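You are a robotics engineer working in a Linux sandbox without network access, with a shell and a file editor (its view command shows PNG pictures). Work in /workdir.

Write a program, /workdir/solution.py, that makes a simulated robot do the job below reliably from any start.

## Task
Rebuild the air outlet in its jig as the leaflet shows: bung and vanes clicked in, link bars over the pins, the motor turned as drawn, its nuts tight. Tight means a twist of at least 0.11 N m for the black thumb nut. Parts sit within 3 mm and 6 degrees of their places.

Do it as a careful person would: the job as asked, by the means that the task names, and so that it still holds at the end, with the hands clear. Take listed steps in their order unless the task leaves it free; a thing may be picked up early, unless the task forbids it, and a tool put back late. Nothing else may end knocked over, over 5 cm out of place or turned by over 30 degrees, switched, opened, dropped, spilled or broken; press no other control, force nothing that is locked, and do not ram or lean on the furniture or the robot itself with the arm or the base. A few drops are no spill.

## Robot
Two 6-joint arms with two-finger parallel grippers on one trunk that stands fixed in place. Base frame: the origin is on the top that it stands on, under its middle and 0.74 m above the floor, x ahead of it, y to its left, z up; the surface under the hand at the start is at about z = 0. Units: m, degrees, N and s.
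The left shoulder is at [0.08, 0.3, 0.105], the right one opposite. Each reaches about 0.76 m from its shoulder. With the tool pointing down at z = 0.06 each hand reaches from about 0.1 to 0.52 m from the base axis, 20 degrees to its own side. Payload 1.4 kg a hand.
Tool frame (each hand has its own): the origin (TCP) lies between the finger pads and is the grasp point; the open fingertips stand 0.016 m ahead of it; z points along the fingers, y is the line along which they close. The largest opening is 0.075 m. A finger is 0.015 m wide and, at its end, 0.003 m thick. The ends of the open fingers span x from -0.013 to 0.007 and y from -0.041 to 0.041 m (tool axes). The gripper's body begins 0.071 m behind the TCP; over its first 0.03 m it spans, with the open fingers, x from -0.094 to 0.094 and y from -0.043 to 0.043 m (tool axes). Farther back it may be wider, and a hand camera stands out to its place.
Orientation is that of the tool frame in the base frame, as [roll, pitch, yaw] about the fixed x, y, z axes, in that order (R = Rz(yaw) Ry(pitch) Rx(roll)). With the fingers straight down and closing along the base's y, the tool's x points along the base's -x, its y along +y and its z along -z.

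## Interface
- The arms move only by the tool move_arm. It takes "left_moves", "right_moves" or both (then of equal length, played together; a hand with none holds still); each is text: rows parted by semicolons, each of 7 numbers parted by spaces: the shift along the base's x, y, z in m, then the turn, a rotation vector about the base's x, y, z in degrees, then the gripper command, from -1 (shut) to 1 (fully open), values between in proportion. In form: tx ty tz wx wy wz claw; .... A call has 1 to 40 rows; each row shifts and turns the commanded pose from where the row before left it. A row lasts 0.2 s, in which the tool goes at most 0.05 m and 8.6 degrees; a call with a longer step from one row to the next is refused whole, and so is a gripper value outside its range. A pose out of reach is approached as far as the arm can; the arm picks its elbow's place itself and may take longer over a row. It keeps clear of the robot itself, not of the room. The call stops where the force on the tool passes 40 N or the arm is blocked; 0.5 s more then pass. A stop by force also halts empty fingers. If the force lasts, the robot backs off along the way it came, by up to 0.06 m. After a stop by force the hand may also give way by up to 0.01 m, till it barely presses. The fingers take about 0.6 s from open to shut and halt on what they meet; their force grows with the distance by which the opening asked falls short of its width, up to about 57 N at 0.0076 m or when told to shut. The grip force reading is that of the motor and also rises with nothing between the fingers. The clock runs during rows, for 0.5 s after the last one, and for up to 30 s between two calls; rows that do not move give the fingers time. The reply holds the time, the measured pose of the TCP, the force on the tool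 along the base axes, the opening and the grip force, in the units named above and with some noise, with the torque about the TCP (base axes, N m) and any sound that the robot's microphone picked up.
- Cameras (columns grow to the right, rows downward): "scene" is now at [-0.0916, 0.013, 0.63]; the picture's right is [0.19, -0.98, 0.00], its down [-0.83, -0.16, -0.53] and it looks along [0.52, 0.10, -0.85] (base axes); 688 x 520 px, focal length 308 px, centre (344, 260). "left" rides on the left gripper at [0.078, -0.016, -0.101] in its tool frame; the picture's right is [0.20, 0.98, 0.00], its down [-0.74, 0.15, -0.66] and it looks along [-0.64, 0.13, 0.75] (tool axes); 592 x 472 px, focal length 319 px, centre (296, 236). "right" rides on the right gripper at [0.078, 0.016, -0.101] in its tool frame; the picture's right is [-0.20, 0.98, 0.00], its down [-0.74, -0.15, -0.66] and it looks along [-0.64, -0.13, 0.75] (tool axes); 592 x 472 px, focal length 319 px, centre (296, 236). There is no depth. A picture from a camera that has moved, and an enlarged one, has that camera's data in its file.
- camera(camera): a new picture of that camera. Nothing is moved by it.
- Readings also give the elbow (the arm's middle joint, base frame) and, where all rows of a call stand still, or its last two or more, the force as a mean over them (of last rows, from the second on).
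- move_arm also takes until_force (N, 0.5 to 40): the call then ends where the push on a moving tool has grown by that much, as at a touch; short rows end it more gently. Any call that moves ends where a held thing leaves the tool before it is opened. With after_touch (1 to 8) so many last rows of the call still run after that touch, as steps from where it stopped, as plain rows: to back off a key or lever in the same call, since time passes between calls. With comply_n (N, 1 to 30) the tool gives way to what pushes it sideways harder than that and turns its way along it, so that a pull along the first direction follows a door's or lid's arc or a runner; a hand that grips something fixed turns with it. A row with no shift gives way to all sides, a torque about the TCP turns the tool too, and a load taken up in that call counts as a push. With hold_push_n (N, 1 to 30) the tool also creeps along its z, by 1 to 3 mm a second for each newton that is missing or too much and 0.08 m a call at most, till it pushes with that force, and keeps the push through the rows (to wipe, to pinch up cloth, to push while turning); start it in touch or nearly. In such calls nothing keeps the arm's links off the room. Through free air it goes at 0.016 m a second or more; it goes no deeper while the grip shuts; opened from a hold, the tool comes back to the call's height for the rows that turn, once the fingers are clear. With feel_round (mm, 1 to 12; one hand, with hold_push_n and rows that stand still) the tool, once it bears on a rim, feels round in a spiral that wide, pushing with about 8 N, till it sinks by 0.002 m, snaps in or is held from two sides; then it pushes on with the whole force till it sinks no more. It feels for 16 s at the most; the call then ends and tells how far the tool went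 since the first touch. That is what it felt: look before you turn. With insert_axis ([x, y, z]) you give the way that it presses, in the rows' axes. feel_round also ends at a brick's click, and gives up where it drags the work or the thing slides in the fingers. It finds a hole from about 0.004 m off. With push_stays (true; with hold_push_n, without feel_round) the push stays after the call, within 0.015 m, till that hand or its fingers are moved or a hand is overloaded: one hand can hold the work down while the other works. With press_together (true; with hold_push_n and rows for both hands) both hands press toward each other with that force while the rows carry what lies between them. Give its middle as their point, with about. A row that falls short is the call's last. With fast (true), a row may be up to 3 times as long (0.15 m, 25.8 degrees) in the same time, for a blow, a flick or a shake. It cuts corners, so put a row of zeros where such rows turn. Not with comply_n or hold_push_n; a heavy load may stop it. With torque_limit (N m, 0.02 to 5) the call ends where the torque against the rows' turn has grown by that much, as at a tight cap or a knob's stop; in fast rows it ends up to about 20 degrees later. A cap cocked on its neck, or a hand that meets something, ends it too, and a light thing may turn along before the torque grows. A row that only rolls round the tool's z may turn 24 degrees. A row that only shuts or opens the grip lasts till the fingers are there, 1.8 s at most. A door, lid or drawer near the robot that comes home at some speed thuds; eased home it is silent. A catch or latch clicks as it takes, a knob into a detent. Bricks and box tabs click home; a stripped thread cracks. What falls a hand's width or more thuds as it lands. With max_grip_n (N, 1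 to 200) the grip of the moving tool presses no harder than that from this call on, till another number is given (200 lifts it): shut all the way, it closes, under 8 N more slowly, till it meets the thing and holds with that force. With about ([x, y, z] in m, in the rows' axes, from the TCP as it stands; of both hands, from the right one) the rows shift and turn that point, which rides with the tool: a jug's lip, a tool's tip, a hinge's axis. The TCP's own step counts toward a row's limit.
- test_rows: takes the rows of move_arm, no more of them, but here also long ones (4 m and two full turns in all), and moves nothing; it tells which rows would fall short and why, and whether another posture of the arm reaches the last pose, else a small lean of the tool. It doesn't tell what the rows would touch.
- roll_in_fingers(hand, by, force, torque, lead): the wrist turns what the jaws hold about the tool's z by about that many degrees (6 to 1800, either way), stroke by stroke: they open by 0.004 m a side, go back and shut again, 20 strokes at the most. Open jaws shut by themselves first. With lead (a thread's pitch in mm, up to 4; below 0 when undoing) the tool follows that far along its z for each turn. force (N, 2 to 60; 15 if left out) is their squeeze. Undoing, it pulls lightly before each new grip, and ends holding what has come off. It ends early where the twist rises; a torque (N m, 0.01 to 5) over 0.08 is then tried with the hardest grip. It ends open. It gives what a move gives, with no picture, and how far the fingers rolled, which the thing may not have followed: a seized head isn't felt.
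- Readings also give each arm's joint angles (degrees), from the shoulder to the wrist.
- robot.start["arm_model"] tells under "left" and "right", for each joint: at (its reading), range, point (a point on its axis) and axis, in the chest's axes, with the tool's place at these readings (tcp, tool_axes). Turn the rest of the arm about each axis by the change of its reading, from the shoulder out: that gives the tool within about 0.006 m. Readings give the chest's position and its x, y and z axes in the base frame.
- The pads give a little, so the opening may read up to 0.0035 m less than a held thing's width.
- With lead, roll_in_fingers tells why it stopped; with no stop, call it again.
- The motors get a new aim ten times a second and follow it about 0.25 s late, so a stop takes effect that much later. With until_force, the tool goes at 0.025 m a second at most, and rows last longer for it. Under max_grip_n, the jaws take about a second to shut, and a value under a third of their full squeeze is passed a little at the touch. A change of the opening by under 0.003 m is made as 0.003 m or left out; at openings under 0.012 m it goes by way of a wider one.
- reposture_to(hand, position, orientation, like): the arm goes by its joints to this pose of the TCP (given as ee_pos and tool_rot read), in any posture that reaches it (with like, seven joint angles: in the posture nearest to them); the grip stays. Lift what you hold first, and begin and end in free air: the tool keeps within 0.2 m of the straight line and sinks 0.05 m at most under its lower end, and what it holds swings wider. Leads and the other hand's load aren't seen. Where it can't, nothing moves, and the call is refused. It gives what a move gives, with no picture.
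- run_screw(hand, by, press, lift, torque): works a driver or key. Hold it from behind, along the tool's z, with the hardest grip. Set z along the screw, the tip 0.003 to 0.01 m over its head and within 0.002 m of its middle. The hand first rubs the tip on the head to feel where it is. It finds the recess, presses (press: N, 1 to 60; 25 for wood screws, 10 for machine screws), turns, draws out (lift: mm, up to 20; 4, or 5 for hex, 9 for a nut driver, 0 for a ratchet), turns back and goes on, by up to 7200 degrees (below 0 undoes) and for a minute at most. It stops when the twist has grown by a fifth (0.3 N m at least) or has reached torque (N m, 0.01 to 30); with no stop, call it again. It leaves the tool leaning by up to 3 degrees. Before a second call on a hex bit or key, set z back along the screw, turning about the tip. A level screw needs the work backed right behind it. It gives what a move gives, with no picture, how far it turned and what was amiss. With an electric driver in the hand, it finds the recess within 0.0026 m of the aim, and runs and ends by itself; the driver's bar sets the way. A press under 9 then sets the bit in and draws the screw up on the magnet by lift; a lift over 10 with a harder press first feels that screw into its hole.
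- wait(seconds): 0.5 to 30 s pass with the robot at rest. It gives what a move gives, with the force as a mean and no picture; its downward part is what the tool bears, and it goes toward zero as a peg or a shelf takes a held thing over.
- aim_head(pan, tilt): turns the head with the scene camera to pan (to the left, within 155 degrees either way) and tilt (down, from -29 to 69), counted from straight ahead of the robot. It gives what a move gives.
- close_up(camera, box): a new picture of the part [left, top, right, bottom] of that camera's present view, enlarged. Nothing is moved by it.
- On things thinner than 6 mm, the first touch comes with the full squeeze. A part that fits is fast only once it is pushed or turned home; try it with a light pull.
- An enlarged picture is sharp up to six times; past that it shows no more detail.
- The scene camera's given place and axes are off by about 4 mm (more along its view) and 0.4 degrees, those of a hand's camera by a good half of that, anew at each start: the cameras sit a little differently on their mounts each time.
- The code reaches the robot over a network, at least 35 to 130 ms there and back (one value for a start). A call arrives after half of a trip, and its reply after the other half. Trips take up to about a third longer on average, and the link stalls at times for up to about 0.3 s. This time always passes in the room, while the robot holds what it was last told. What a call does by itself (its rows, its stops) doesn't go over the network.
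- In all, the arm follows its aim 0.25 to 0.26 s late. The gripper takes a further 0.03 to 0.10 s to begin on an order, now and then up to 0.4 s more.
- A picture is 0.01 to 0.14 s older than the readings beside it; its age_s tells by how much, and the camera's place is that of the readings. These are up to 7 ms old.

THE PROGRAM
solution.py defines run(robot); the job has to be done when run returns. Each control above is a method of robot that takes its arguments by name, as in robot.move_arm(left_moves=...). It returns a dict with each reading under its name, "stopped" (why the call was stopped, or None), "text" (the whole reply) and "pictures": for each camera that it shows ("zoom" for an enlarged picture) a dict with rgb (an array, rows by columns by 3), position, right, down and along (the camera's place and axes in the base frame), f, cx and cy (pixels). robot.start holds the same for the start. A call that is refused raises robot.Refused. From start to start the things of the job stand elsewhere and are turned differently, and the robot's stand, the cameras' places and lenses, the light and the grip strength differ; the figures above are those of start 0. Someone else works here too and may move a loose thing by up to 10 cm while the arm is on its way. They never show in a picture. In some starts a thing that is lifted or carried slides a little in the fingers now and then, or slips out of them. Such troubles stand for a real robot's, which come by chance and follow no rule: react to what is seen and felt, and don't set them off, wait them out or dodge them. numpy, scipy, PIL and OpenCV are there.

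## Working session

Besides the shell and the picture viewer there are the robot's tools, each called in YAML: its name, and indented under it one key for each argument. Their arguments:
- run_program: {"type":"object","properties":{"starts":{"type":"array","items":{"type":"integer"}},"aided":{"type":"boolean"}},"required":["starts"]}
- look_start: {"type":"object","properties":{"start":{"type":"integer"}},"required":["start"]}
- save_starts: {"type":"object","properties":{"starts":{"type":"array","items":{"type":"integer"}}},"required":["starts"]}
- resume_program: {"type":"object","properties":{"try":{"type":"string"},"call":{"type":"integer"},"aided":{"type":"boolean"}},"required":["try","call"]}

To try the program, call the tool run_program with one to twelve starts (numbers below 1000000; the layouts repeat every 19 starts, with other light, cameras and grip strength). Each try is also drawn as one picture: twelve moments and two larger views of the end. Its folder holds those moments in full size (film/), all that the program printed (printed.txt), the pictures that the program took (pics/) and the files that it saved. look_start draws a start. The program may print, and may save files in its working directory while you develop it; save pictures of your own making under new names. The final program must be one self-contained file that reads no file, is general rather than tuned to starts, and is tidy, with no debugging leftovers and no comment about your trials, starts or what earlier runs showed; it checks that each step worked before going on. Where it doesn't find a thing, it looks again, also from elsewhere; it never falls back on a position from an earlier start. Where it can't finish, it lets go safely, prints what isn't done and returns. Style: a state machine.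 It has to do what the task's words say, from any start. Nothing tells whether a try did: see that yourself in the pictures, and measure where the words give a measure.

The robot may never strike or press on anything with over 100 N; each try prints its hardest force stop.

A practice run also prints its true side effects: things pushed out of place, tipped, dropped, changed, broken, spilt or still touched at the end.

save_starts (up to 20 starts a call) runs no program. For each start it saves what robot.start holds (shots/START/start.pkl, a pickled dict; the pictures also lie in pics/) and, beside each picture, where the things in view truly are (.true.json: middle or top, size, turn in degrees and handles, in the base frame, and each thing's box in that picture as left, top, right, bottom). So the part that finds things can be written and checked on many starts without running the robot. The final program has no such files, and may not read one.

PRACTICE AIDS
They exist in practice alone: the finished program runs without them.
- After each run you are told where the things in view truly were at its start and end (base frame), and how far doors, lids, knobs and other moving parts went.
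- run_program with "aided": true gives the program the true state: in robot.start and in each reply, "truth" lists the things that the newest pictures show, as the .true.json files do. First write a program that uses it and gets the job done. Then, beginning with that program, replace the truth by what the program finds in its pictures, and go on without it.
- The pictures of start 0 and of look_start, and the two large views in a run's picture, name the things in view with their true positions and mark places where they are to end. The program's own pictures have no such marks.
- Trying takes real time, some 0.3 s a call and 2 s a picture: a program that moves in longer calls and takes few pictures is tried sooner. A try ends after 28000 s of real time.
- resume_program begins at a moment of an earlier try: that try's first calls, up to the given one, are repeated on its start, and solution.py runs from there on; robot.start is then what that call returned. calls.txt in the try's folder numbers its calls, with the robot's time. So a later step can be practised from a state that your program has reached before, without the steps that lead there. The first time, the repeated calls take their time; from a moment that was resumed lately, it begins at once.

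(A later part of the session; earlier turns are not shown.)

```bash
cd /workdir; cat src/h_plan.py src/i_scout.py
```

```text
# ------------------------------------------------------------------------- planning

class Space:
    """The room that one arm has among the things, the walls and the rest of the robot."""

    MARGIN, FLOOR = 0.018, 0.06
    NO_LOAD = np.zeros((0, 4))
    SIGHT = unit((-78, 0, 101))

    def __init__(self, world, arm, other, posture, without=(), caution=1.0):
        self.arm, self.chain, self.caution = arm, arm.chain, caution
        far, right, left = world.walls()
        middles, radii = other.chain.balls(posture, other.gap)
        balls = np.r_[np.c_[middles, radii][radii > 0.012], [(*other.chain.tool(posture)[:3, 3], 0.05)],
                      MAST_BALLS + (0, 0, 0, 0.008 + 0.022 * caution)]
        self.solids = join([world.shapes(without), solid((far + 0.02, -2, 0), (2, 2, 2)),
                            solid((-2, -2, 0), (2, right, 2)), solid((-2, left, 0), (2, 2, 2))]
                           + [BASE_PLATE.at(a.chain.foot) for a in (arm, other)]
                           + [solid(ball[:3] - ball[3], ball[:3] + ball[3], ball[3]) for ball in balls])

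    def clearance(self, q, gap, load=NO_LOAD, floor=0.0):
        """How far postures keep from everything; the farther from the fingertips, the more is allowed for."""
        middles, radii = self.chain.balls(q, gap, load)
        trunk, moving = sum(map(len, LINK_BALLS[:2])), sum(map(len, LINK_BALLS))
        own = np.linalg.norm(middles[..., moving:, None, :] - middles[..., None, :trunk, :], axis=-1)
        own = (own - radii[moving:, None] - radii[:trunk]).min((-1, -2))
        middles, radii = middles[..., 3:, :], radii[3:] + self.caution * np.minimum(0.35 * radii[3:], 6 * MM) - 0.5 * MM
        return np.min([self.solids.distance(middles, radii).min(-1), (middles[..., 2] - radii).min(-1) - floor, own], 0)

    def rate(self, tools, openings, widths, rise):
        """The cost of working at tool poses, to be left backward when empty and upward when loaded."""
        stages = np.array([tools, tools @ shift(z=-0.03), shift(z=rise) @ tools, standoff(tools)])
        q, room = self.chain.solve(stages)
        room = room.min(0)
        ok = room > 3 * DEG
        cost = np.full(ok.shape, np.inf)
        openings, widths = (np.broadcast_to(x, ok.shape)[ok] for x in (openings, widths))
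        clear = np.full(ok.sum(), 0.03)
        for stage, gap in ((0, openings), (0, widths), (1, openings), (2, widths)):
            left = clear > 0
            clear[left] = np.minimum(clear[left], self.clearance(q[stage][ok][left], gap[left]))
        reach = np.linalg.norm(tools[ok][:, :2, 3] - self.chain.points[0, :2], axis=1)
        slant = np.arccos(-tools[ok][:, 2, :3] @ self.SIGHT)
        excess = np.array([1 - clear / (4 * MM), 1 - room[ok] / (15 * DEG), 7 * (reach - 0.35), slant / (15 * DEG) - 4])
        cost[ok] = np.where(clear > 0, np.maximum(0, excess).sum(0), np.inf)
        return cost

    def viewpoints(self):
        """Postures, clear of everything, from which to look round."""
        x, y, _ = self.chain.points[0]
        q, room = self.chain.solve(np.array([
            hand((x + reach * np.cos(bearing), y + reach * np.sin(bearing), height), bearing + yaw * DEG, tilt * DEG)
            for bearing in np.arange(-90, 91, 15) * DEG for reach in (0.16, 0.24, 0.32, 0.42)
            for height, tilt in ((0.125, -5), (0.15, 8), (0.21, 24)) for yaw in (-80, -40, 0, 40, 80)]))
        q = q[room > 5 * DEG]
        return q[self.clearance(q, OPEN, floor=self.FLOOR) > self.MARGIN + 0.005]

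    def raised(self, q):
        """Postures over a given one, the higher ones tipped up as far as need be."""
        tool, jacobian = self.chain.jacobian(q)
        goals = [[pose(tool[:3, 3] + (0, 0, up), rot(-tip * DEG * jacobian[3:, 1]) @ tool[:3, :3])
                  for tip in (0, 8, 16, 25, 35, 50)] for up in (0.025, 0.05, 0.08, 0.11, 0.15)]
        found, room = self.chain.solve(np.array(goals))
        return [row[ok][0] for row, ok in zip(found, room > 4 * DEG) if ok.any()]

    def route(self, goal, gap, load):
        """Postures through which the arm gets to a goal, well clear of everything, or None."""
        floor = self.FLOOR
        ends = np.array([self.arm.true_angles(), goal])
        tips = self.chain.tool(ends)[:, :3, 3]
        random = np.random.default_rng(0)
        draws = ends[0] + random.choice([0, 0.5, 1], (150, 1)) * (ends[1] - ends[0])
        draws += random.normal((0, -12, 0, -5, 0, 0), (12, 12, 15, 12, 8, 15), draws.shape) * DEG
        draws = np.clip(draws, *(self.chain.range + (0.1, -0.1)).T)
        draws = draws[(draws[:, 2] > 35 * DEG) & (self.clearance(draws, gap, load, floor) > self.MARGIN)]
        nodes = np.array([*ends, *self.raised(ends[0]), *self.raised(ends[1]), *draws[:50]])
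        lengths = np.linalg.norm((nodes[:, None] - nodes) * (1, 1.2, 1, 0.6, 0.5, 0.3), axis=2) + 0.05

        def free(a, b, share):
            qs = np.linspace(a, b, int(np.abs(b - a).max() / (2 * DEG)) + 3)
            away = np.linalg.norm(self.chain.tool(qs)[:, None, :3, 3] - tips, axis=2)
            for height, start, slope in ((floor, above, 0.6), (-1, beside, 0.3)):
                need = np.minimum(self.MARGIN, (start - 2 * MM + slope * away).min(1))
                if np.any(self.clearance(qs, gap, load, height) < np.where(need > 0, share * need, need)):
                    return False
            return True

        above, beside = self.clearance(ends, gap, load, floor), self.clearance(ends, gap, load, -1)
        for share in (1, 0.3):
            graph, known = lengths.copy(), set()
            for _ in range(250):
                before = dijkstra(graph, indices=1, return_predecessors=True)[1]
                if before[0] < 0:
                    break
                way = [0]
                while way[-1] != 1:
                    way.append(before[way[-1]])
                for a, b in zip(way, way[1:]):
                    if (a, b) not in known and not free(nodes[a], nodes[b], share):
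                        graph[a, b] = graph[b, a] = 0
                        break
                    known.add((a, b))
                else:
                    return nodes[way]
        return None


def standoff(tools):
    """From where a part is first looked at before it is taken."""
    return shift(z=0.022) @ tools @ shift(z=-0.025)


class Move:
    """One carry: which arm takes a part how, and where it puts it."""

    def __init__(self, arm, grasp, taken, put, final, cost):
        self.arm, self.grasp, self.taken, self.put, self.final, self.cost = arm, grasp, taken, put, final, cost


def plan_move(world, spaces, thing, seat, hold=None):
    """The first carry of the cheapest way to bring a part to its seat, or None.

    Where no grasp suits both places, the part is set down on the way, once or more.
    A part in the hand goes on as it is held; with no seat it is only set down.
    """
    kind = thing.kind
    ways = [(space, grasp) for space in spaces for grasp in kind.grasps]
    poses, openings, widths, own = (np.array([getattr(g, k) for g in kind.grasps])
                                    for k in ("pose", "opening", "width", "cost"))

    def rate(places, rise):
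        """For each place and way: the cost, and the turn of the part that gives it."""
        tools = places[:, None, None] @ kind.symmetries[:, None] @ poses
        costs = [space.rate(tools, openings, widths, rise) + own / 2 for space in spaces]
        if hold:
            space = next(space for space in spaces if space.arm is hold.arm)
            costs.append(space.rate(places[:, None, None] @ kind.symmetries[:, None] @ inv(hold.pose),
                                    hold.grasp.opening, hold.grasp.width, rise))
        costs = np.concatenate(costs, 2)
        return costs.min(1), costs.argmin(1)

    (start,), (start_turn,) = rate(thing.pose[None], 0.02)
    if hold:
        ways.append((None, hold.grasp))
        start = np.r_[np.full(len(ways) - 1, np.inf), 0]
    places = (thing.pose if seat is None else seat)[None]
    costs, turns = rate(places, kind.entry + 0.012)
    ahead = np.array([np.inf if seat is None else 0])
    if np.isfinite(start).any() and (start + costs[0]).min() + ahead[0] > 3.5:
        spots, spot_costs = relay_places(world, thing)
        for batch in spots:
            more = rate(batch, 0.02)
            places, costs, turns = np.r_[places, batch], np.r_[costs, more[0]], np.r_[turns, more[1]]
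        spot_costs = np.r_[0, spot_costs] + 2.5
        ahead = np.r_[ahead, spot_costs[1:] + (50 if hold else np.inf)]
        for _ in range(3):
            holding = (costs + ahead[:, None]).min(0)
            holding[len(spaces) * len(poses):] = np.inf
            ahead[1:] = np.minimum(ahead, spot_costs + (costs + holding).min(1))[1:]
    total = start + costs + ahead[:, None]
    place, way = np.unravel_index(total.argmin(), total.shape)
    if not np.isfinite(total.min()):
        return None
    space, grasp = ways[way]
    return Move(space.arm if space else hold.arm, grasp, kind.symmetries[start_turn[way]],
                places[place] @ kind.symmetries[turns[place, way]], place == 0, total.min())


def relay_places(world, thing):
    """Poses in which a part may be set down on bare table, spot by spot, and their costs."""
    kind = thing.kind
    points, room = world.free_spots(thing)
    merit = np.minimum(room, 0.1) - 0.15 * np.abs(np.hypot(points[:, 0] - 0.06, abs(points[:, 1]) - 0.3) - 0.28)
    merit -= 0.1 * np.abs(points[:, 1])
    others = world.shapes([thing])
    batches, costs = [], []
    while len(points) and len(batches) < 8:
        best = merit.argmax()
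        yaws = np.arange(0, 360, 30) * DEG
        found = [(flat_pose(*points[best], yaw) @ rest, 0.7 * k - 10 * merit[best] + 1)
                 for k, rest in enumerate(kind.rests)
                 for yaw in (yaws[:-(-12 // len(kind.symmetries))] if abs(rest[2, 2]) > 0.99 else yaws)]
        found = [(t, cost) for t, cost in found if others.distance(apply(t, kind.dots)).min() > 0.02]
        if found:
            batches.append(np.array([t for t, _ in found]))
            costs += [cost for _, cost in found]
        keep = np.linalg.norm(points - points[best], axis=1) > 0.09
        points, merit = points[keep], merit[keep]
    return batches, np.array(costs)



# -------------------------------------------------------------------- finding things

class Scout:
    """Finds things in the cameras' pictures and keeps the world up to date."""

    def __init__(self, world, arms):
        self.world, self.arms = world, arms

    def hide_robot(self, picture):
        for middles, radii in [arm.balls() for arm in self.arms] + [(MAST_BALLS[:, :3], MAST_BALLS[:, 3])]:
            picture.hide_balls(middles, radii)
        return picture

    def obstacles(self, picture, thing, placed):
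        """What may hide a thing, in the camera's axes."""
        company = [other for other in self.world.things if thing in (other, other.board)]
        shape = self.world.shapes(company, apply(placed, thing.kind.middle))
        if thing.kind is RAIL_BOARDS:
            shape += join(BAR_BODY.mute().at(placed @ seat) for seat in RAIL_SEATS)
        return shape.at(inv(picture.pose))

    def take_bearings(self, eye, picture, without=()):
        """Corrects an arm's calibration by the frame, if its picture shows that."""
        world = self.world
        if world.frame is None:
            return False
        obstacles = world.shapes([world.things[0], *world.clicked_in(), *without], world.frame[:3, 3], 0.3)
        return eye.find_frame(picture, world.model(world.things[0]), world.frame, obstacles.at(inv(picture.pose)))

    def fit(self, picture, thing, guesses, doubts, expected):
        """The best pose of a thing near one of some guesses, or None.  Less is asked of what was expected there."""
        share = 0.1 if expected else 0.4 if thing.kind.size > 0.3 else 0.7
        kind, model, to_camera = thing.kind, self.world.model(thing), inv(picture.pose)
        best, placed = None, None
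        for guess in guesses:
            obstacles = self.obstacles(picture, thing, guess)
            fit = locate(model, picture, to_camera @ guess, kind.doubt(guess, *doubts), obstacles)
            fit.share = picture.sees(apply(fit.pose, kind.dots), obstacles).mean()
            fit.merit -= fit.share < share
            if best is None or fit.merit > best.merit:
                best, placed = fit, picture.pose @ fit.pose
                if kind.round:
                    placed = placed @ turn(EZ, -as_six(inv(guess) @ placed)[5])
        support = best.support + 0.2 * expected
        trusted = best.share >= share and best.count >= 20 and support > kind.plain and support + best.colour > 1.05
        return placed if trusted else None

    def check(self, eye, thing, margin, *doubts, flip=False):
        """Looks whether a thing is near where it is thought to be, and notes just where."""
        whole = thing.board or thing
        picture = eye.look((whole if flip else thing).kind.around((whole if flip else thing).pose, margin))
        if thing.fitted:
            self.take_bearings(eye, picture)
        guesses = [whole.pose]
        if flip and len(whole.kind.symmetries) == 1:
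            guesses.append(pose(whole.middle) @ turn(EZ, np.pi) @ pose(-whole.middle) @ whole.pose)
        placed = self.fit(picture, whole, guesses, doubts, True)
        if placed is not None:
            self.world.move(whole, placed if thing.fitted or thing.board else thing.kind.laid(placed))
        return placed is not None

    def survey(self, eye):
        """Takes a picture and looks all over it for what is missing.  Tells whether it shows the frame."""
        world, picture = self.world, eye.look()
        framed = eye.arm and self.take_bearings(eye, picture)
        world.note_table(self.hide_robot(picture))
        in_view = picture.covered
        for kind in KINDS:
            for thing in world.lost(kind):
                grounds = (*BOARD_KINDS, FRAMES) if thing.strayed else BOARD_KINDS
                others = [other.shape() for other in world.known() if not (kind.grasps and other.kind in grounds)]
                others += [JIG_RIM.at(other.pose) for other in world.known(FRAMES)]
                picture.covered = in_view.copy()
                picture.mask(join(others).at(inv(picture.pose)), 4 * MM)
                if not self.spot(eye, picture, thing):
                    break
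        return framed

    def spot(self, eye, picture, thing):
        """Scans a picture for a thing's colours, and takes a closer look at the likeliest places."""
        world, kind, origin = self.world, thing.kind, picture.pose[:3, 3]
        rests = kind.rests if thing.strayed else kind.rests[:1]
        found = [hit for rest in rests for hit in scan(world.model(thing), picture, rest, world.inside)]
        found = [guess for score, guess in sorted(found, key=lambda hit: -hit[0])[:12] if score > 0.45]
        for _ in range(3):
            if not found:
                break
            middle = apply(found[0], kind.middle)
            same = [np.linalg.norm(apply(guess, kind.middle) - middle) < 0.4 * kind.size for guess in found]
            guesses = [world.settle(kind, guess, origin) for guess, near in zip(found, same) if near][:4]
            found = [guess for guess, near in zip(found, same) if not near]
            close = picture if kind.size > 0.3 else self.hide_robot(eye.look(kind.around(guesses[0], 0.03), 5))
            width, swivel = 3 + 40 * kind.size, 3 + 0.3 / kind.size
            for tilt in (1, 12) if kind.grasps else (1,):
                placed = self.fit(close, thing, guesses, (width, width, 4, tilt, tilt, swivel), False)
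                if placed is not None and world.admit(thing, world.settle(kind, placed, origin)):
                    return True
        return False
```

```bash
cd /workdir; cat src/j_job.py
```

```text
# -------------------------------------------------------------------------- the job

class Hold:
    """A part between the pads.  They centre and square it; in their plane it may shift and turn."""

    def __init__(self, arm, grasp, thing):
        self.arm, self.grasp, self.thing = arm, grasp, thing
        self.pads = inv(grasp.pose) @ grasp.pads
        free = self.freedoms()
        away = as_six(inv(arm.tool() @ self.pads) @ thing.pose @ grasp.pads)
        self.pose = self.pads @ offset(free @ np.linalg.lstsq(free, away, rcond=None)[0]) @ inv(grasp.pads)

    def freedoms(self):
        """The motions that the pads allow, in their axes: up, level, a tilt, and a spin of what is round."""
        up = unit(self.arm.tool()[2, :3] * (1, 0, 1))
        spin = self.grasp.pads[2, :3] * (not self.grasp.flat and not self.thing.kind.round)
        return block_diag(np.c_[up, np.cross(EY, up)], np.c_[EY, spin])

    def doubt(self, up, level, tilt):
        """Covariance in the part's axes of such motions (mm, degrees)."""
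        free = self.freedoms() * (up * MM, level * MM, tilt * DEG, max(tilt, 2) * DEG)
        change = adjoint(inv(self.pose) @ self.pads)
        return change @ (free @ free.T + spread(0.1, 0.4, 0.1, 0.7, 0.1, 0.7)) @ change.T

    def placed(self):
        return self.arm.tool() @ self.pose

    def firm(self):
        return self.arm.gap > 0.45 * self.grasp.width

    def balls(self):
        points = apply(self.pose, self.thing.kind.dots)
        return np.c_[points, np.full(len(points), 2 * MM)]


class Step:
    """One line of the leaflet, and how far it has got."""

    def __init__(self, name, kind, seat):
        self.name, self.kind, self.seat = name, kind, seat
        self.thing, self.done = None, False
        self.setbacks = self.effort = 0
        self.drags = []


class State(Enum):
    SURVEY = auto()
    CHOOSE = auto()
    FIND = auto()
    PLAN = auto()
    PICK = auto()
    SET_DOWN = auto()
    INSERT = auto()
    FEEL = auto()
    PRESS = auto()
    RELEASE = auto()
    CHECK = auto()
    REACH_NUT = auto()
    WIND = auto()
    TIGHTEN = auto()
    RECOVER = auto()
    FINISH = auto()
    DONE = auto()


class Job:
    """The state machine.  Each state is the method of its name, which returns the next state."""

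    PARK = np.array([0, -25, 95, 70, 90, 0]) * DEG
    MOST_SETBACKS, MOST_STATES = 8, 110
    SPIRAL = 2.2 * MM * np.array([(0, 0), (0, 1), (1, 1), (1, 0), (1, -1), (0, -1), (-1, -1), (-1, 0), (-1, 1), (0, 0),
                                  (1, 0), (2, 0.5), (2, -0.5), (1, 0), (-1, 0), (-2, -0.5), (-2, 0.5), (-1, 0), (0, 0)])
    NUT_GRASP = hand((0, 0, 30 * MM))
    NUT_OPENING = 32 * MM

    def __init__(self, robot):
        self.robot = robot
        self.arms = [Arm(robot, side) for side in ("left", "right")]
        self.eyes = {arm: Eye(robot, arm.side, arm) for arm in self.arms}
        self.scene = Eye(robot, "scene")
        self.world = World()
        self.scout = Scout(self.world, self.arms)
        self.steps = [Step(*step) for step in LEAFLET_STEPS]
        self.step, self.arm = self.steps[0], self.arms[0]
        self.move = self.hold = None
        self.views = {arm: [] for arm in self.arms}

    def run(self):
        state = State.SURVEY
        while state is not State.DONE:
            self.step.effort += 1
            if self.step.effort > self.MOST_STATES or self.step.setbacks >= self.MOST_SETBACKS:
                state = State.FINISH
            try:
                state = getattr(self, state.name.lower())()
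            except (Setback, self.robot.Refused) as trouble:
                print("%s, %s: %s" % (self.step.name, state.name.lower(), trouble))
                self.step.setbacks += 1
                state = State.RECOVER

    # -- getting about

    @property
    def eye(self):
        return self.eyes[self.arm]

    @property
    def seat(self):
        return self.world.frame @ self.step.seat

    def space(self, arm, without=(), parked=True, caution=1.0):
        other, = (a for a in self.arms if a is not arm)
        return Space(self.world, arm, other, self.PARK if parked else other.true_angles(), without, caution)

    def travel(self, posture):
        """Takes the working arm, with what it holds, to a posture."""
        hold = self.hold
        space = self.space(self.arm, [hold.thing] if hold else [], parked=False)
        way = space.route(posture, self.arm.gap, hold.balls() if hold else Space.NO_LOAD)
        if way is None:
            raise Setback("the %s arm finds no clear way" % self.arm.side)
        self.arm.travel(way)
        if hold and not hold.firm():
            raise Setback("the part has slipped out")

    def use(self, arm):
        """Makes an arm the working one; the other gets out of its way."""
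        if arm is not self.arm and np.abs(self.arm.true_angles() - self.PARK).max() > 6 * DEG:
            self.travel(self.PARK)
        self.arm = arm

    def best_view(self, arm, points, weights):
        """The new viewpoint from which an arm sees the most of some points, and how much that is."""
        eye, q = self.eyes[arm], self.space(arm).viewpoints()
        cameras = arm.chain.tool(q) @ eye.mount
        seen = (points - cameras[:, None, :3, 3]) @ cameras[:, :3, :3]
        pixels = eye.whole.project(seen)
        shown = eye.whole.shows(pixels, 10) & (eye.whole.sample(pixels, eye.whole.covered)[..., 0] == 0)
        worth = (shown * sharpness(seen, eye.whole.f)) @ weights
        for before in self.views[arm]:
            worth *= 1 - np.exp(-np.sum((q - before) ** 2, 1) / (45 * DEG) ** 2)
        return worth.max(), q[worth.argmax()]

    def look_from(self, arm, posture):
        self.use(arm)
        self.views[arm].append(posture)
        self.travel(posture)
        return self.scout.survey(self.eye)

    def search(self, found, most):
        """Looks at ever new parts of the table till something is found."""
        world = self.world
        for _ in range(most):
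            if found():
                break
            cells = world.inside(world.CELLS, 0.03)
            worth, posture, arm = max(((*self.best_view(arm, world.CELLS[cells], world.interest[cells]), arm)
                                       for arm in self.arms), key=lambda view: view[0] * (1 + (view[2] is self.arm)))
            self.look_from(arm, posture)
        return found()

    # -- the states

    def survey(self):
        """Finds the frame, learns both arms' errors from it, and finds the other things."""
        world = self.world
        self.scout.survey(self.scene)
        for arm in self.arms:
            self.arm = arm
            self.travel(self.PARK)
            self.eye.find_mount()
        self.scout.survey(self.scene)
        if not self.search(lambda: world.frame is not None, 8):
            raise Setback("the frame is not found")
        marks = apply(world.frame, spots((0,), np.linspace(-225, 225, 16), DECK)[0])
        for arm in self.arms:
            framed = (self.look_from(arm, self.best_view(arm, marks, np.ones(len(marks)))[1]) for _ in range(7))
            if not all(any(framed) for _ in range(4)):
                raise Setback("the %s camera does not find the frame" % arm.side)
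        self.search(lambda: not world.lost(), 10)
        return State.CHOOSE

    def choose(self):
        """Takes up the first step that isn't done, with the leftmost part of its kind."""
        steps = [step for step in self.steps if not step.done]
        if not steps:
            return State.FINISH
        step = self.step = steps[0]
        if not step.thing:
            taken = [other.thing for other in self.steps]
            step.thing = max((thing for thing in self.world.things if thing.kind is step.kind and thing not in taken),
                             key=lambda thing: -1 if thing.pose is None else thing.pose[1, 3])
        return State.PLAN

    def find(self):
        """Looks for the part where it may be, then everywhere."""
        world, thing = self.world, self.step.thing
        self.views = {arm: [] for arm in self.arms}
        self.scout.survey(self.eye)
        if not self.search(lambda: thing.pose is not None, 6):
            world.interest[:], thing.strayed = 1, True
            self.scout.survey(self.scene)
            if not self.search(lambda: thing.pose is not None, 12):
                raise Setback("it is not found")
        return State.PLAN

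    def plan(self):
        thing, hold = self.step.thing, self.hold
        if thing.pose is None:
            return State.FIND
        if thing.fitted:
            return State.CHECK
        for caution in (1, 0.4, -0.2):
            spaces = [self.space(arm, [thing], caution=caution) for arm in self.arms]
            self.move = plan_move(self.world, spaces, thing, self.seat, hold)
            if self.move:
                break
        else:
            raise Setback("no hand can bring it to its place")
        if hold:
            return State.INSERT if self.move.final else State.SET_DOWN
        thing.pose = thing.pose @ self.move.taken
        return State.PICK

    def pick(self):
        thing, grasp, arm = self.step.thing, self.move.grasp, self.move.arm
        planned = thing.pose
        self.use(arm)
        self.travel(arm.postures(standoff(planned @ grasp.pose)))
        arm.grip(grasp.opening)
        if not self.scout.check(self.eye, thing, 0.03, 7, 7, 4, 3, 3, 7, flip=True):
            return self.miss()
        if not close_to(thing.pose, planned, 8 * MM, 8 * DEG):
            return State.PLAN
        arm.steer(thing.pose @ grasp.pose @ shift(z=-0.016), 0.01)
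        if not self.scout.check(self.eye, thing, 0.018, 1.5, 1.5, 1.5, 1, 1, 2):
            arm.steer(standoff(thing.pose @ grasp.pose), 0.01)
            return self.miss()
        arm.approach(thing.pose @ grasp.pose, 0.012 * arm.tool()[:3, 2], 1.8 * MM, 2 * DEG)
        if not close_to(arm.tool(), thing.pose @ grasp.pose, 3.5 * MM, 4 * DEG):
            raise Setback("the hand does not get round it")
        arm.grip(0)
        if arm.gap < 0.45 * grasp.width:
            thing.board = None
            self.world.forget(thing, thing.middle)
            raise Setback("the fingers shut on nothing")
        if not -3.5 * MM < arm.gap - grasp.width < 1.5 * MM:
            raise Setback("the fingers shut to %.1f mm" % (arm.gap / MM))
        self.hold, thing.board, arm.clicked = Hold(arm, grasp, thing), None, False
        if self.move.final and thing.kind.sits(thing.pose, self.seat, 4.5 * MM, 6 * DEG):
            return State.PRESS
        arm.steer(shift(z=0.02) @ arm.tool(), free=False)
        return State.INSERT if self.move.final else State.SET_DOWN

    def miss(self):
        """The part is not where it was: it has to be looked for."""
        thing = self.step.thing
        print("%s: it is not where it was" % self.step.name)
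        self.step.setbacks += 0.5
        self.world.forget(thing.board or thing, thing.middle)
        return State.FIND

    def look_at_load(self, *doubts):
        """Takes a picture of the held part and what is under it, and notes how it lies in the hand.

        The doubts are tried in turn; one that is wider counts only if it gives a better fit.
        """
        hold, eye = self.hold, self.eye
        kind = hold.thing.kind
        picture = eye.look(kind.around(hold.placed(), max(0.015, 0.05 - kind.size / 2)))
        whole = picture.cover
        picture.cover += kind.model.shape.mute().at(inv(eye.mount) @ hold.pose)
        framed = self.scout.take_bearings(eye, picture, [hold.thing])
        picture.cover = whole
        fits = [locate(kind.model, picture, inv(eye.mount) @ hold.pose, hold.doubt(*doubt)) for doubt in doubts]
        fit = fits[np.argmax([fit.support - 0.03 * k for k, fit in enumerate(fits)])]
        if fit.support > 0.5:
            hold.pose = eye.mount @ fit.pose
        return framed

    def set_down(self):
        arm, hold, put = self.arm, self.hold, self.move.put
        self.travel(arm.postures(shift(z=0.025) @ put @ inv(hold.pose)))
        self.look_at_load((1, 1, 1.5), (5, 1.5, 4), (8, 6, 12))
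        arm.steer(put @ inv(hold.pose), 4 * MM, free=False)
        arm.press(put @ inv(hold.pose), -3 * EZ)
        return State.RELEASE

    def height(self):
        """How far the held part is over its seat."""
        return self.hold.placed()[2, 3] - self.move.put[2, 3]

    def insert(self):
        """Brings the part over its seat, lines it up by sight, and lowers it."""
        arm, hold, put, entry = self.arm, self.hold, self.move.put, self.step.kind.entry
        self.travel(arm.postures(shift(z=entry + 0.014) @ put @ inv(hold.pose)))
        self.look_at_load((1, 1, 1.5), (5, 1.5, 4), (8, 6, 12))
        over = shift(z=entry + 0.004) @ put
        arm.steer(over @ inv(hold.pose))
        if not self.look_at_load((0.7, 0.7, 1), (5, 1.5, 4)) and not self.scout.take_bearings(
                self.eye, self.eye.look(), [hold.thing]):
            raise Setback("the frame is not seen")
        arm.approach(over @ inv(hold.pose), -0.009 * EZ, np.array([1, 0.9, 4]) * MM, 1.2 * DEG, 2)
        arm.steer(shift(z=0.002) @ put @ inv(hold.pose), 3 * MM, free=False)
        arm.press(arm.tool(), -4 * EZ, put[:3, 3])
        return State.FEEL if self.height() > 0.5 * entry else State.PRESS

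    def feel(self):
        """Slides the part about on the rim that it stands on, till it sinks."""
        arm, hold, put = self.arm, self.hold, self.move.put
        rim = self.height()
        for point in self.SPIRAL[:10 if self.step.kind is NUTS else None]:
            goal = shift(*point, self.height()) @ put
            force = 2 * unit((goal - hold.placed())[:3, 3]) - 5 * EZ
            arm.steer(goal @ inv(hold.pose), 1.2 * MM, free=False, rest=1,
                      give=arm.give(arm.true_angles(), force, goal[:3, 3]))
            rim = max(rim, self.height())
            if self.height() < rim - 3.5 * MM:
                break
        return State.PRESS

    def press(self):
        """Pushes the part home, harder and harder; if it stays high, it is lifted for a new try."""
        arm, hold, kind = self.arm, self.hold, self.step.kind
        home = arm.tool()
        for force in range(5, kind.push + 1, 4):
            if arm.clicked or (not kind.clicks and self.height() < 0.5 * MM):
                break
            home[2, 3] = arm.tool()[2, 3] - np.clip(self.height(), None, 3 * MM)
            try:
                arm.press(home, -force * EZ, self.move.put[:3, 3])
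            except Stopped:
                break
        for _ in range(1 if self.height() < 2.5 * MM else 2):
            home[2, 3] = arm.tool()[2, 3] - min(self.height(), 0)
            arm.press(home, np.zeros(3))
        if not hold.firm():
            raise Setback("the part has slipped out")
        touch = self.height()
        if touch > 2.5 * MM and not (kind.clicks and arm.clicked):
            arm.steer(shift(z=kind.entry + 0.005) @ arm.tool(), free=False)
            hold.pose = inv(arm.tool()) @ shift(z=min(kind.entry - touch, 0)) @ hold.placed()
            raise Setback("it stands %.0f mm over its seat" % (touch / MM))
        if kind.clicks and not arm.clicked:
            print("%s: no click was heard" % self.step.name)
        hold.thing.fitted = True
        return State.RELEASE

    def release(self):
        hold, self.hold = self.hold, None
        hold.thing.pose = self.move.put
        self.arm.grip(hold.grasp.opening)
        self.arm.steer(self.arm.tool() @ shift(z=-0.03), 8 * MM, free=False)
        return State.PLAN

    def check(self):
        """Looks whether the part sits where it should."""
        step, thing, seat = self.step, self.step.thing, self.move.put
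        clicked = step.kind.clicks and self.arm.clicked
        for margin in (0.025, 0.07):
            seen = self.scout.check(self.eye, thing, margin, 1, 1, 2, 1.5, 1.5, 1.5)
            if seen and step.kind.sits(thing.pose, seat, np.array([3, 3, 5.5 if step.kind is NUTS else 3]) * MM, 6 * DEG):
                break
        else:
            thing.fitted = clicked
            if not clicked and not seen:
                return self.miss()
            if not clicked:
                raise Setback("it does not sit in its place")
            print("%s: it clicked in, but the picture does not bear that out" % step.name)
        if step.kind is NUTS:
            return State.REACH_NUT
        thing.pose, thing.fast, step.done = seat, step.kind.clicks, True
        return State.CHOOSE

    def nut_tools(self, angles):
        """Tool poses round the nut, turned so far from the arm's line to it."""
        x, y, _ = self.seat[:3, 3]
        bearing = np.arctan2(y - self.arm.chain.points[0, 1], x - self.arm.chain.points[0, 0])
        return flat_pose(x, y, self.step.thing.pose[2, 3], bearing + np.asarray(angles) * DEG) @ self.NUT_GRASP

    def swing(self, start, end, **options):
        angles = np.linspace(start, end, int(abs(end - start) / 7.5) + 2)[1:]
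        self.arm.follow(self.arm.postures(self.nut_tools(angles)), **options)

    def look_at_nut(self):
        """Notes how high the nut stands on its stud, and returns that."""
        nut, seat = self.step.thing, self.seat
        nut.pose = shift(z=nut.pose[2, 3] - seat[2, 3]) @ seat
        if not self.scout.check(self.eye, nut, 0.03, 0.4, 0.4, 2, 0.7, 0.7, 0.1):
            raise Setback("the nut is not seen on its stud")
        return nut.pose[2, 3] - seat[2, 3]

    def reach_nut(self):
        """Brings the nearer hand down round the nut, wound up for a stroke."""
        self.use(min(self.arms, key=lambda arm: np.linalg.norm(arm.chain.points[0] - self.seat[:3, 3])))
        self.travel(self.arm.postures(shift(z=0.025) @ self.nut_tools(90)))
        self.arm.grip(self.NUT_OPENING)
        self.look_at_nut()
        self.arm.steer(self.nut_tools(90))
        return State.WIND

    def take_nut(self, force):
        self.arm.grip(0, max_grip_n=force)
        if abs(self.arm.gap - 17 * MM) > 2.5 * MM:
            raise Setback("the fingers shut to %.1f mm" % (self.arm.gap / MM))

    def wind_back(self):
        """Lets go of the nut and turns the hand back; returns how far the nut is from the end of its thread."""
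        self.arm.grip(self.NUT_OPENING, max_grip_n=200)
        self.swing(wrap(yaw_of(self.arm.tool()) - yaw_of(self.nut_tools(0))) / DEG, 90)
        return self.look_at_nut() + THREAD * MM

    def wind(self):
        """Turns the nut down by half a turn, or till it resists."""
        self.take_nut(40)
        self.step.thing.pose = shift(z=-0.5 * MM) @ self.step.thing.pose
        try:
            self.swing(90, -90, free=False, rest=0, torque_limit=0.15)
            self.step.drags.append(self.arm.torque[2])
            resists = self.arm.torque[2] > np.median(self.step.drags) + 0.1
        except Stopped:
            resists = True
        self.wind_back()
        return State.TIGHTEN if resists else State.WIND

    def tighten(self):
        """Turns on in small steps till the twist, less the arm's own drag, is twice what is asked."""
        arm = self.arm
        drag = np.clip(np.median(self.step.drags or [0.08]), 0.03, 0.2)
        self.take_nut(200)
        tight = False
        for angle in range(90, 0, -6):
            self.swing(angle, angle - 6, free=False, rest=1)
            tight = arm.torque[2] - drag > 0.22
            if tight:
                break
        arm.press(arm.tool(), np.zeros(3))
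        if self.wind_back() > 2.5 * MM and tight:
            raise Setback("it jams on its thread")
        if not tight:
            return State.WIND
        arm.steer(shift(z=0.03) @ arm.tool(), 8 * MM, free=False)
        self.step.done = True
        return State.CHOOSE

    def recover(self):
        """Gets the hand free after a setback, and goes on from what is known."""
        arm, hold = self.arm, self.hold
        if hold and not hold.firm():
            self.world.forget(hold.thing, hold.placed()[:3, 3])
            self.hold = None
        if not self.hold and arm.claw == -1:
            arm.grip(arm.gap + 0.02, max_grip_n=200)
        if not self.hold and arm.tool()[2, 3] < 0.12:
            arm.steer(arm.tool() @ shift(z=-0.03), 8 * MM, free=False)
        return State.CHOOSE if self.world.frame is not None else State.SURVEY

    def let_go(self):
        """Lowers what the hand holds till it rests on something, and opens the hand."""
        arm, hold, self.hold = self.arm, self.hold, None
        if hold:
            low = apply(hold.placed(), hold.thing.kind.corners)[:, 2].min()
            with suppress(Setback, self.robot.Refused):
                arm.steer(shift(z=-low) @ arm.tool(), free=False, until_force=6)
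            hold.thing.pose = hold.placed()
        with suppress(Setback, self.robot.Refused):
            self.recover()

    def finish(self):
        """Lets go, takes the hands away and tells what isn't done."""
        self.let_go()
        for arm in [self.arm] + self.arms:
            try:
                self.use(arm)
                self.travel(self.PARK)
            except (Setback, self.robot.Refused) as trouble:
                print("the %s arm is not parked: %s" % (arm.side, trouble))
        left = [step.name for step in self.steps if not step.done]
        print("Not done: " + ", ".join(left) if left else "The outlet is rebuilt.")
        return State.DONE


def run(robot):
    Job(robot).run()
```

```bash
cd /workdir; cat exp/dbg.py exp/feel.py build.py ed.py snap.py; cat tmp/dry.py mock.py tmp/truth.py
```

```text
# ---- development hooks (never part of the final program)
import pickle,time,sys
np.set_printoptions(precision=1,suppress=True,linewidth=200)
LOGF=open('log.txt','w'); T0=time.time(); DUMP=[]; NOTE=[0]; JOB=[None]; SAVE=[True]
def L(*a):
    j=JOB[0]; print('%4d'%CALLS[0],*a,file=LOGF,flush=True)
def six(T): return as_six(T)*np.r_[[1000]*3,[1/DEG]*3]
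def note(tag,pic,*items):
    im=np.ascontiguousarray((255*(pic.rgb[:,:,::-1]/255.)**.6).astype(np.uint8))
    for sh,T in items:
        o=Outline(sh,T,pic,step=4,most=3000)
        for p,b in zip(np.round(o.pixels).astype(int),o.border): im[p[1],p[0]]=(0,0,255) if b else (0,255,255)
    NOTE[0]+=1; cv2.putText(im,'%d c%d %s'%(NOTE[0],CALLS[0],tag),(4,14),0,.5,(0,255,255),1); cv2.imwrite('n%03d.jpg'%NOTE[0],im,[1,88]); return 'n%03d'%NOTE[0]
CALLS=[0]; LIMIT=[2700]; SKIP=[True]; SNAP=[None]
class Cut(Exception): pass
class Counted:
    def __init__(s,r): s.r=r; s.start=r.start; s.Refused=r.Refused
    def __getattr__(s,n):
        def f(**k):
            if time.time()-T0>LIMIT[0] or CALLS[0]>1800: raise Cut()
            r=getattr(s.r,n)(**k); CALLS[0]+=1
            if r.get('heard') or r.get('stopped'): L('   !!',r.get('heard'),r.get('stopped'))
            return r
        return f
_look=Eye.look
def look(s,*a,**k):
    p=_look(s,*a,**k); p.call=CALLS[0]; p.eye=s; return p
Eye.look=look
_locate=locate
def locate(model,picture,guess,doubt,obstacles=None,tries=1000):
    f=_locate(model,picture,guess,doubt,obstacles,tries); who=sys._getframe(1).f_code.co_name
    LAST.append((model,picture,guess,f)); return f
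LAST=[]; STATE=[None]
_fit=Scout.fit
def fit(s,picture,thing,guesses,doubts,expected):
    LAST.clear(); r=_fit(s,picture,thing,guesses,doubts,expected); m,p,g,f=max(LAST,key=lambda x:x[3].merit); T=p.pose@f.pose
    L('   fit',thing.kind.name,'OK' if r is not None else 'NO','sup %.2f n%d col %.2f sh %.2f'%(f.support,f.count,f.colour,f.share),'at',apply(T,thing.kind.middle)*1000,'yaw %.0f up %.2f'%(yaw_of(T)/DEG,T[2,2]),'moved',six(inv(g)@f.pose),note(thing.kind.name,p,(m.shape,f.pose)))
    DUMP.append(dict(what='fit',call=p.call,eye=p.eye.name,cast=p.eye.cast,pose=p.pose,kind=thing.kind.name,T=T,sup=f.support,n=f.count,col=f.colour,share=f.share,strayed=thing.strayed,state=STATE[0],holders=[v.holder for v in s.world.things if v.board is thing],obst=[(t.kind.name,t.pose) for t in s.world.known() if t is not thing and t.board is not thing],gap=p.eye.arm and p.eye.arm.gap,mount=p.eye.arm and p.eye.mount,ok=r is not None,doubts=doubts,guesses=guesses)); return r
Scout.fit=fit
_ff=Eye.find_frame
def ff(s,picture,model,frame,obstacles=None):
    t=s.arm.tool(); ok=_ff(s,picture,model,frame,obstacles); f=s.last; u=s.arm.tool()
    L('   frame',ok,'%.2f n%d'%(f.support,f.count),'tcp moved',(u[:3,3]-t[:3,3])*1000,rotvec(u@inv(t))/DEG,note('frame',picture,(model.shape,f.pose)) if not ok or f.support<.85 else ''); return ok
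Eye.find_frame=ff
_nt=World.note_table
def nt(s,p):
    _nt(s,p); DUMP.append(dict(what='survey',call=p.call,eye=p.eye.name,cast=p.eye.cast,pose=p.pose,covered=np.packbits(p.covered))); L('  survey',p.eye.name,p.pose[:3,3]*1000,'walls',np.array(s.walls())*1000,'lost',[t.kind.name for t in s.lost()])
World.note_table=nt
_lal=Job.look_at_load
def lal(s,*d):
    h=s.hold; H=h.pose; LAST.clear(); r=_lal(s,*d); fs=[x for x in LAST if x[0] is h.thing.kind.model]; p=fs[0][1]
    L('   held',' '.join('%.2f/%.2f'%(x[3].support,x[3].colour) for x in fs),'shift',(h.placed()[:3,3]-(h.arm.tool()@H)[:3,3])*1000,rotvec(inv(H)@h.pose)/DEG,note('held',p,(fs[0][0].shape,inv(s.eye.mount)@h.pose)))
    DUMP.append(dict(what='held',call=p.call,eye=p.eye.name,cast=p.eye.cast,pose=p.pose,kind=h.thing.kind.name,H0=H,H=h.pose,mount=s.eye.mount,gap=h.arm.gap,pads=h.grasp.pads,grasp=h.grasp.pose)); return r
Job.look_at_load=lal
def where(j):
    a=j.arm; r=a.reply; o='F%s gap %.1f'%(np.array(r[a.side+'_ft_force']),a.gap*1000)
    if j.hold and j.move: d=j.hold.placed()@inv(j.move.put); o='off %s %s '%((j.hold.placed()[:3,3]-j.move.put[:3,3])*1000,rotvec(d)/DEG)+o
    return o
for _n in ('steer','press'):
    def _w(f,n):
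        def g(s,goal,*a,**k):
            f(s,goal,*a,**k); t=s.tool(); L('     ',n,('%.0f'%np.linalg.norm(a[0])) if n=='press' else (t[:3,3]-goal[:3,3])*1000,where(JOB[0]))
        return g
    setattr(Arm,_n,_w(getattr(Arm,_n),_n))
_follow=Arm.follow
def follow(s,path,rest=2,free=True,**k):
    q0=s.q.copy(); b=s.true_angles(); lag=s.lag.copy(); a0=s.motors.solve(s.aim)[0]
    _follow(s,path,rest,free,**k); DUMP.append(dict(what='follow',call=CALLS[0],side=s.side,q0=q0,begin=b,path=np.array(path),lag=lag,a0=a0,aim=s.motors.solve(s.aim)[0],q=s.q.copy(),true=s.true_angles(),free=free,state=STATE[0],F=s.reply[s.side+'_ft_force']))
Arm.follow=follow
_swing=Job.swing
def swing(s,a,b,**k):
    try: _swing(s,a,b,**k)
    finally:
        t=s.arm.tool(); L('      swing %.0f>%.0f'%(a,b),'at %.0f'%(wrap(yaw_of(t)-yaw_of(s.nut_tools(0)))/DEG),'M',s.arm.torque*100,'off',(t-s.nut_tools(0))[:3,3]*1000,where(s))
Job.swing=swing
import io,zlib,base64,copy
class Pk(pickle.Pickler):
    def persistent_id(s,o):
        if isinstance(o,Counted): return ('robot',)
        if isinstance(o,Kind): return ('kind',o.name)
        if isinstance(o,Picture): return ('pic',o.f,o.centre,o.size,o.pose,o.covered)
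        if isinstance(o,dict) and 'arm_model' in o: return ('start',o['arm_model'])
        if isinstance(o,dict) and 'pictures' in o: return ('reply',{k:v for k,v in o.items() if k!='pictures'})
        if isinstance(o,type) and globals().get(o.__name__) is o: return ('class',o.__name__)
def snapshot(j):
    b=io.BytesIO(); Pk(b,2).dump(j); open('snap%04d.z'%CALLS[0],'wb').write(zlib.compress(b.getvalue()))
def restore(data,robot):
    class Un(pickle.Unpickler):
        def persistent_load(s,p):
            if p[0]=='robot': return robot
            if p[0]=='kind': return next(k for k in KINDS if k.name==p[1])
            if p[0]=='class': return globals()[p[1]]
            if p[0]=='start': return dict(arm_model=p[1])
            if p[0]=='reply': return p[1]
            o=Picture.__new__(Picture); o.f,o.centre,o.size,o.pose,o.covered=p[1:]; return o
    return Un(io.BytesIO(zlib.decompress(base64.b64decode(data)))).load()
_finish=Job.finish
def finish(s):
    if SKIP[0] and not s.step.done and s.world.frame is not None:
        print('SKIPPED',s.step.name); L('SKIPPED',s.step.name); s.let_go(); s.step.done=True; s.step.effort=s.step.setbacks=0; return State.CHOOSE
    return _finish(s)
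Job.finish=finish
for _s in State:
    if _s is State.DONE: continue
    def _w(f,n):
        def g(s):
            JOB[0]=s; STATE[0]=n; L(s.step.name,n,'t%.0f real%.0f'%(s.arm.reply['time_s'],time.time()-T0),s.arm.side,where(s))
            if n=='choose':
                try: snapshot(s)
                except Exception as e: L('no snapshot',repr(e))
            try: r=f(s)
            except Exception as e: L('  SETBACK',repr(e)); raise
            if n=='plan' and r in (State.PICK,State.INSERT,State.SET_DOWN):
                m=s.move; L('  move',m.arm.side,'final' if m.final else 'relay','cost %.1f'%m.cost,'to',m.put[:3,3]*1000,'lean %.0f>%.0f'%tuple(np.arccos(-(T@m.grasp.pose)[2,2])/DEG for T in (s.step.thing.pose,m.put)))
            if n=='survey':
                for t in s.world.things:
                    if not t.board: L('WORLD',t.kind.name,None if t.pose is None else (t.middle*1000,round(yaw_of(t.pose)/DEG)))
                l=s.world.known(LEAFLETS)
                if l: cv2.imwrite('leaf.png',s.scene.look(apply(l[0].pose@LEAN,np.array([(0,210,0),(130,210,0),(0,0,0),(130,0,0)])*MM),6).rgb[:,:,::-1])
            return r
        return g
    setattr(Job,_s.name.lower(),_w(getattr(Job,_s.name.lower()),_s.name.lower()))
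def run(robot):
    r=Counted(robot)
    try:
        if SNAP[0]:
            CALLS[0]=SNAP[0][0]; j=restore(SNAP[0][1],r); j.survey=lambda: State.CHOOSE
        else: j=Job(r)
        j.run()
    except Cut: print('CUT OFF in',j.step.name)
    finally: pickle.dump(DUMP,open('dump.pkl','wb'))
    print('calls',CALLS[0],'real %.0f'%(time.time()-T0))
# experiment: put errors into some insertions, and try both rim searches
RNG=np.random.default_rng()
_lal2=Job.look_at_load
def lal2(s,*d):
    r=_lal2(s,*d)
    if len(d)==2 and s.step.kind is not NUTS and s.step.setbacks==0 and RNG.random()<.3:
        a=RNG.uniform(0,6.28); e=2.3*MM*np.array([np.cos(a),np.sin(a),0]); h=s.hold; h.pose=inv(s.arm.tool())@pose(e)@h.placed(); L('   ERROR put in: true seat at',e*1000)
    return r
Job.look_at_load=lal2
_feel=Job.feel
def feel(s):
    if RNG.random()<.5 or s.step.kind is NUTS: return _feel(s)
    a=s.arm; L(s.step.name,'feel_round',where(s)); t=a.reply['time_s']
    a.take(s.robot.move_arm(**{a.side+'_moves':'0 0 0 0 0 0 -1;0 0 0 0 0 0 -1'},hold_push_n=5,feel_round=6,insert_axis=[0,0,-1])); L('      ',a.reply['text'][:330].replace('\n',' '),'dt %.1f'%(a.reply['time_s']-t)); L('      ',where(s))
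    a.lose_aim(False); L('      ',where(s))
    return State.PRESS
Job.feel=feel
"""python3 build.py [exp.py] : src/* (+ experiment) -> solution.py"""
import glob,sys
s=''.join(open(f).read() for f in sorted(glob.glob('/workdir/src/*.py')))
for f in sys.argv[1:]: s+='\n\n'+open(f).read()
open('/workdir/solution.py','w').write(s); compile(s,'solution.py','exec'); print(len(s.splitlines()),'lines')
def sub(f,a,b,n=1):
    import glob
    f=glob.glob('/workdir/src/%s*.py'%f)[0] if len(f)==1 else '/workdir/'+f
    s=open(f).read(); assert s.count(a)>=1,(f,a); assert n!=1 or s.count(a)==1,('many',a); open(f,'w').write(s.replace(a,b,n))
"""python3 snap.py run call : exp/snap.py, which makes dbg.py resume from a snapshot"""
import sys,base64
d=base64.b64encode(open('/workdir/runs/%s/snap%04d.z'%(sys.argv[1],int(sys.argv[2])),'rb').read()).decode()
open('/workdir/exp/snap.py','w').write('SNAP[0]=(%d,%r)\n'%(int(sys.argv[2]),d))
"""whole job on the kinematic mock, perception replaced by truth"""
import sys; sys.path.insert(0,'tmp')
import dev; from truth import *
from mock import Mock
import time
def desc(m,T):
    z=T[:3,2]; return '%s(%d,%d l%d)'%(m.arm.side[0],*(T[:2,3]*1000),np.degrees(np.arccos(-z[2])))
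class M(Mock):
    def reply(s):
        r=Mock.reply(s); j=getattr(s,'job',None)
        for h in s.c:
            if s.g[h]==-1 and j: r[h+'_finger_gap']=(j.move.grasp.width-.001) if not j.step.thing.fitted or j.hold else .017
            r[h+'_wrist_torque']=[0,0,.05+.4*(j is not None and len(j.step.drags)>1)]
        r['heard']='snap' if j and j.hold and j.hold.placed()[2,3]<j.move.put[2,3]+.0002 else None
        return r
    def move_arm(s,**k):
        s.calls+=1; r=Mock.move_arm(s,**k)
        if 'torque_limit' in k and len(s.job.step.drags)>1:
            r['stopped']='the torque grew; the commanded pose is now the measured one'; h=s.job.arm.side; s.aim[h]=s.c[h].tool(s.q[h]); s.job.step.thing.pose=shift(z=-.0035)@s.job.seat
        return r
for n in map(int,sys.argv[1:]):
    r=M(n); r.calls=0; j=r.job=Job(r); fill(j.world,n); out=['%d:'%n]
    j.steps=[s for k,s in enumerate(j.steps) if sum(t.kind is s.kind for t in j.steps[:k])<len(j.world.known(s.kind))]
    Scout.survey=lambda s,e:True; Scout.check=lambda s,e,t,*a,**k:(t.fitted and a[1]==1 and setattr(t,'pose',j.move.put)) or True; Job.look_at_load=lambda *a:True; Eye.find_mount=lambda s:True
    j.search=lambda f,m:True
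    pick=j.pick
    def p():
        m=j.move; th=j.step.thing
        if th.kind is VANES: out.append('v%s%d c%.1f'%(m.arm.side[0],np.degrees(np.arccos(-m.grasp.pose[2,2])),m.cost))
        else: out.append('| %s %s>%s c%.1f'%(th.kind.name[:2],desc(m,th.pose@m.grasp.pose),desc(m,m.put@m.grasp.pose)[1:],m.cost))
        return pick()
    j.pick=p; t0=time.time(); j.run(); print(' '.join(out),'t%.0f sim%.0f calls %d'%(time.time()-t0,r.t,r.calls))
"""python3 mock.py start : runs solution.py on a kinematic stand-in (start pictures only)"""
import sys,pickle,runpy,numpy as np
from scipy.spatial.transform import Rotation as Ro
import dev as D
class Mock:
    class Refused(Exception): pass
    def __init__(s,n):
        s.start=pickle.load(open('/workdir/shots/%d/start.pkl'%n,'rb')); s.c={h:D.Chain(s.start,h) for h in('left','right')}
        s.q={h:np.radians(s.start[h+'_joint angles'])[D.Chain.USED] for h in s.c}; s.home={h:c.tool(s.q[h]) for h,c in s.c.items()}; s.aim=dict(s.home); s.g={h:1. for h in s.c}; s.t=0
    def reply(s):
        r=dict(stopped=None,text='',time_s=s.t,pictures={})
        for h,c in s.c.items():
            T=c.tool(s.q[h]); r[h+'_ee_pos']=T[:3,3].round(4); r[h+'_tool_rot']=Ro.from_matrix(T[:3,:3]).as_euler('xyz',degrees=True).round(1)
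            r[h+'_joint angles']=list(np.insert(np.degrees(s.q[h]),2,0).round(1)); r[h+'_finger_gap']=(s.g[h]+1)*.0375; r[h+'_ft_force']=[0,0,0]; r[h+'_finger_force']=0; r[h+'_wrist_torque']=[0,0,0]
        return r
    def step(s,h):
        c,ok=s.c[h].solve(s.aim[h])
        if ok<-1e-3: print('MOCK unreachable',h,s.aim[h][:3,3])
        s.q[h]=np.clip(s.q[h],c-D.Arm.BAND*1.1,c+D.Arm.BAND*1.1)
    def move_arm(s,**k):
        for h in s.c:
            rows=k.get(h+'_moves')
            if not rows: continue
            rows=np.array([r.split() for r in rows.split(';')],float); assert len(rows)<=40
            for r in rows:
                assert np.linalg.norm(r[:3])<=.05 and np.linalg.norm(r[3:6])<=8.6,r
                s.aim[h]=D.pose(s.aim[h][:3,3]+r[:3],D.rot(np.radians(r[3:6]))@s.aim[h][:3,:3]); s.g[h]=r[6]; s.step(h); s.t+=.2
        return s.reply()
    def reposture_to(s,hand,position,orientation,like=None):
        s.aim[hand]=D.pose(position,Ro.from_euler('xyz',orientation,degrees=True).as_matrix()); s.step(hand); return s.reply()
    def camera(s,camera):
        p=dict(s.start['pictures'][camera])
        if camera in s.c:
            T=s.c[camera].tool(s.q[camera])@D.inv(s.home[camera])@D.Picture(p).pose
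            p.update(position=T[:3,3],right=T[:3,0],down=T[:3,1],along=T[:3,2])
        return dict(pictures={camera:p})
    def close_up(s,camera,box): return dict(pictures={'zoom':s.camera(camera)['pictures'][camera]})
    def __getattr__(s,n): return lambda **k:s.reply()
if __name__=='__main__':
    import os; os.chdir('/workdir/tmp'); runpy.run_path('/workdir/solution.py')['run'](Mock(int(sys.argv[1])))
from dev import *
import re
def parse(line):
    return [(m[0].strip(),np.array(eval(m[1])),float(m[2])) for m in re.findall(r'([a-z ]+) middle (\[.*?\]), turned (\S+) degrees',line)]
def true_pose(name,c,yaw,tilt=0):
    c=np.array(c,float); y=yaw*DEG
    if name=='outlet frame': return FRAMES,flat_pose(c[0],c[1],0,y+np.pi/2)
    if name=='vane board': return RACKS,flat_pose(c[0],c[1],0,y+np.pi/2)
    if name=='link board': return RAIL_BOARDS,flat_pose(c[0],c[1],0,y+np.pi/2)
    if name=='motor board': return TRAYS,flat_pose(c[0],c[1],0,y+np.pi/2)
    if name=='link bar': return BARS,flat_pose(c[0],c[1],c[2]-.004,y+np.pi/2)
    if name=='drain bung': return BUNGS,flat_pose(c[0],c[1],c[2]-.013,0)
    if name=='swing motor': return MOTORS,flat_pose(c[0],c[1],c[2]-.011,y+np.pi/2)@shift(0,.003,0)
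    if name=='black thumb nut': return NUTS,flat_pose(*c,y)@turn(EY,-90*DEG)@shift(0,0,-.0115)
    if name=='air vane': return VANES,flat_pose(c[0],c[1],c[2]-.022,y+np.pi/2)@shift(.004,0,0)
    return None,None
Y0={0:55,1:-45,2:45,3:5,4:-195,5:105,6:5,7:5,8:5,9:5,10:105,11:-45,12:-95,13:-95,14:5,15:5,16:5,17:55,18:5}
X0={1:268,5:268,11:268,16:268}
LEAF={0:(567,-29,6),1:(503,91,0),2:(497,44,-1),3:(562,-99,-7),4:(560,-100,15),5:(493,143,-2),6:(529,-20,6),7:(538,-72,3),8:(559,-6,3),9:(558,143,-10),10:(558,186,-5),11:(487,-20,-2),12:(542,-151,6),13:(539,7,4),14:(543,-29,-6),15:(536,83,9),16:(500,100,9),17:(514,61,6),18:(561,-61,7)}
def true_list(n):
    th={}
    for f in glob.glob('/workdir/shots/%d/pics/*.true.json'%n):
        for t in json.load(open(f))['things']: th[(t['name'],tuple(t['centre']))]=t
    L=[(FRAMES,flat_pose(X0.get(n,318)*MM,Y0[n]*MM,0,0)),(LEAFLETS,flat_pose(LEAF[n][0]*MM,LEAF[n][1]*MM,0,LEAF[n][2]*DEG))]
    vs=[]
    for t in th.values():
        k,T=true_pose(t['name'],t['centre'],t['yaw'])
        if k is VANES: vs.append(T)
        elif k in (TRAYS,BUNGS,MOTORS,NUTS,BARS): L.append((k,T))
    while vs:
        g=[v for v in vs if abs(yaw_of(v)-yaw_of(vs[0]))<1e-3 and np.linalg.norm(v[:3,3]-vs[0][:3,3])<.13]; vs=[v for v in vs if not any(v is u for u in g)]
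        L.append((RACKS,flat_pose(*np.mean([v[:2,3] for v in g],0),0,yaw_of(g[0]))))
    b=[T for k,T in L if k is BARS]
    if b: L.append((RAIL_BOARDS,flat_pose(*np.mean([v[:2,3] for v in b],0),0,yaw_of(b[0]))))
    return L
def fill(w,n,kinds={}):
    y0=Y0[n]*MM
    for k,T in true_list(n):
        l=[t for t in w.lost() if t.kind.name==k.name]
        if l: w.move(l[0],T)
    C=w.CELLS; w.table=(C[...,0]<.79)&(C[...,1]<max(.49,y0+.6))&(C[...,1]>min(-.51,y0-.6)); w.bare=w.table&(np.hypot(C[...,0]-.04,abs(C[...,1])-.3)>.11)&(np.hypot(C[...,0],C[...,1])>.07)
    return w
def true_world(n): return fill(World(),n)
class R:
    def __init__(s,n): s.start=pickle.load(open('/workdir/shots/%d/start.pkl'%n,'rb'))
```

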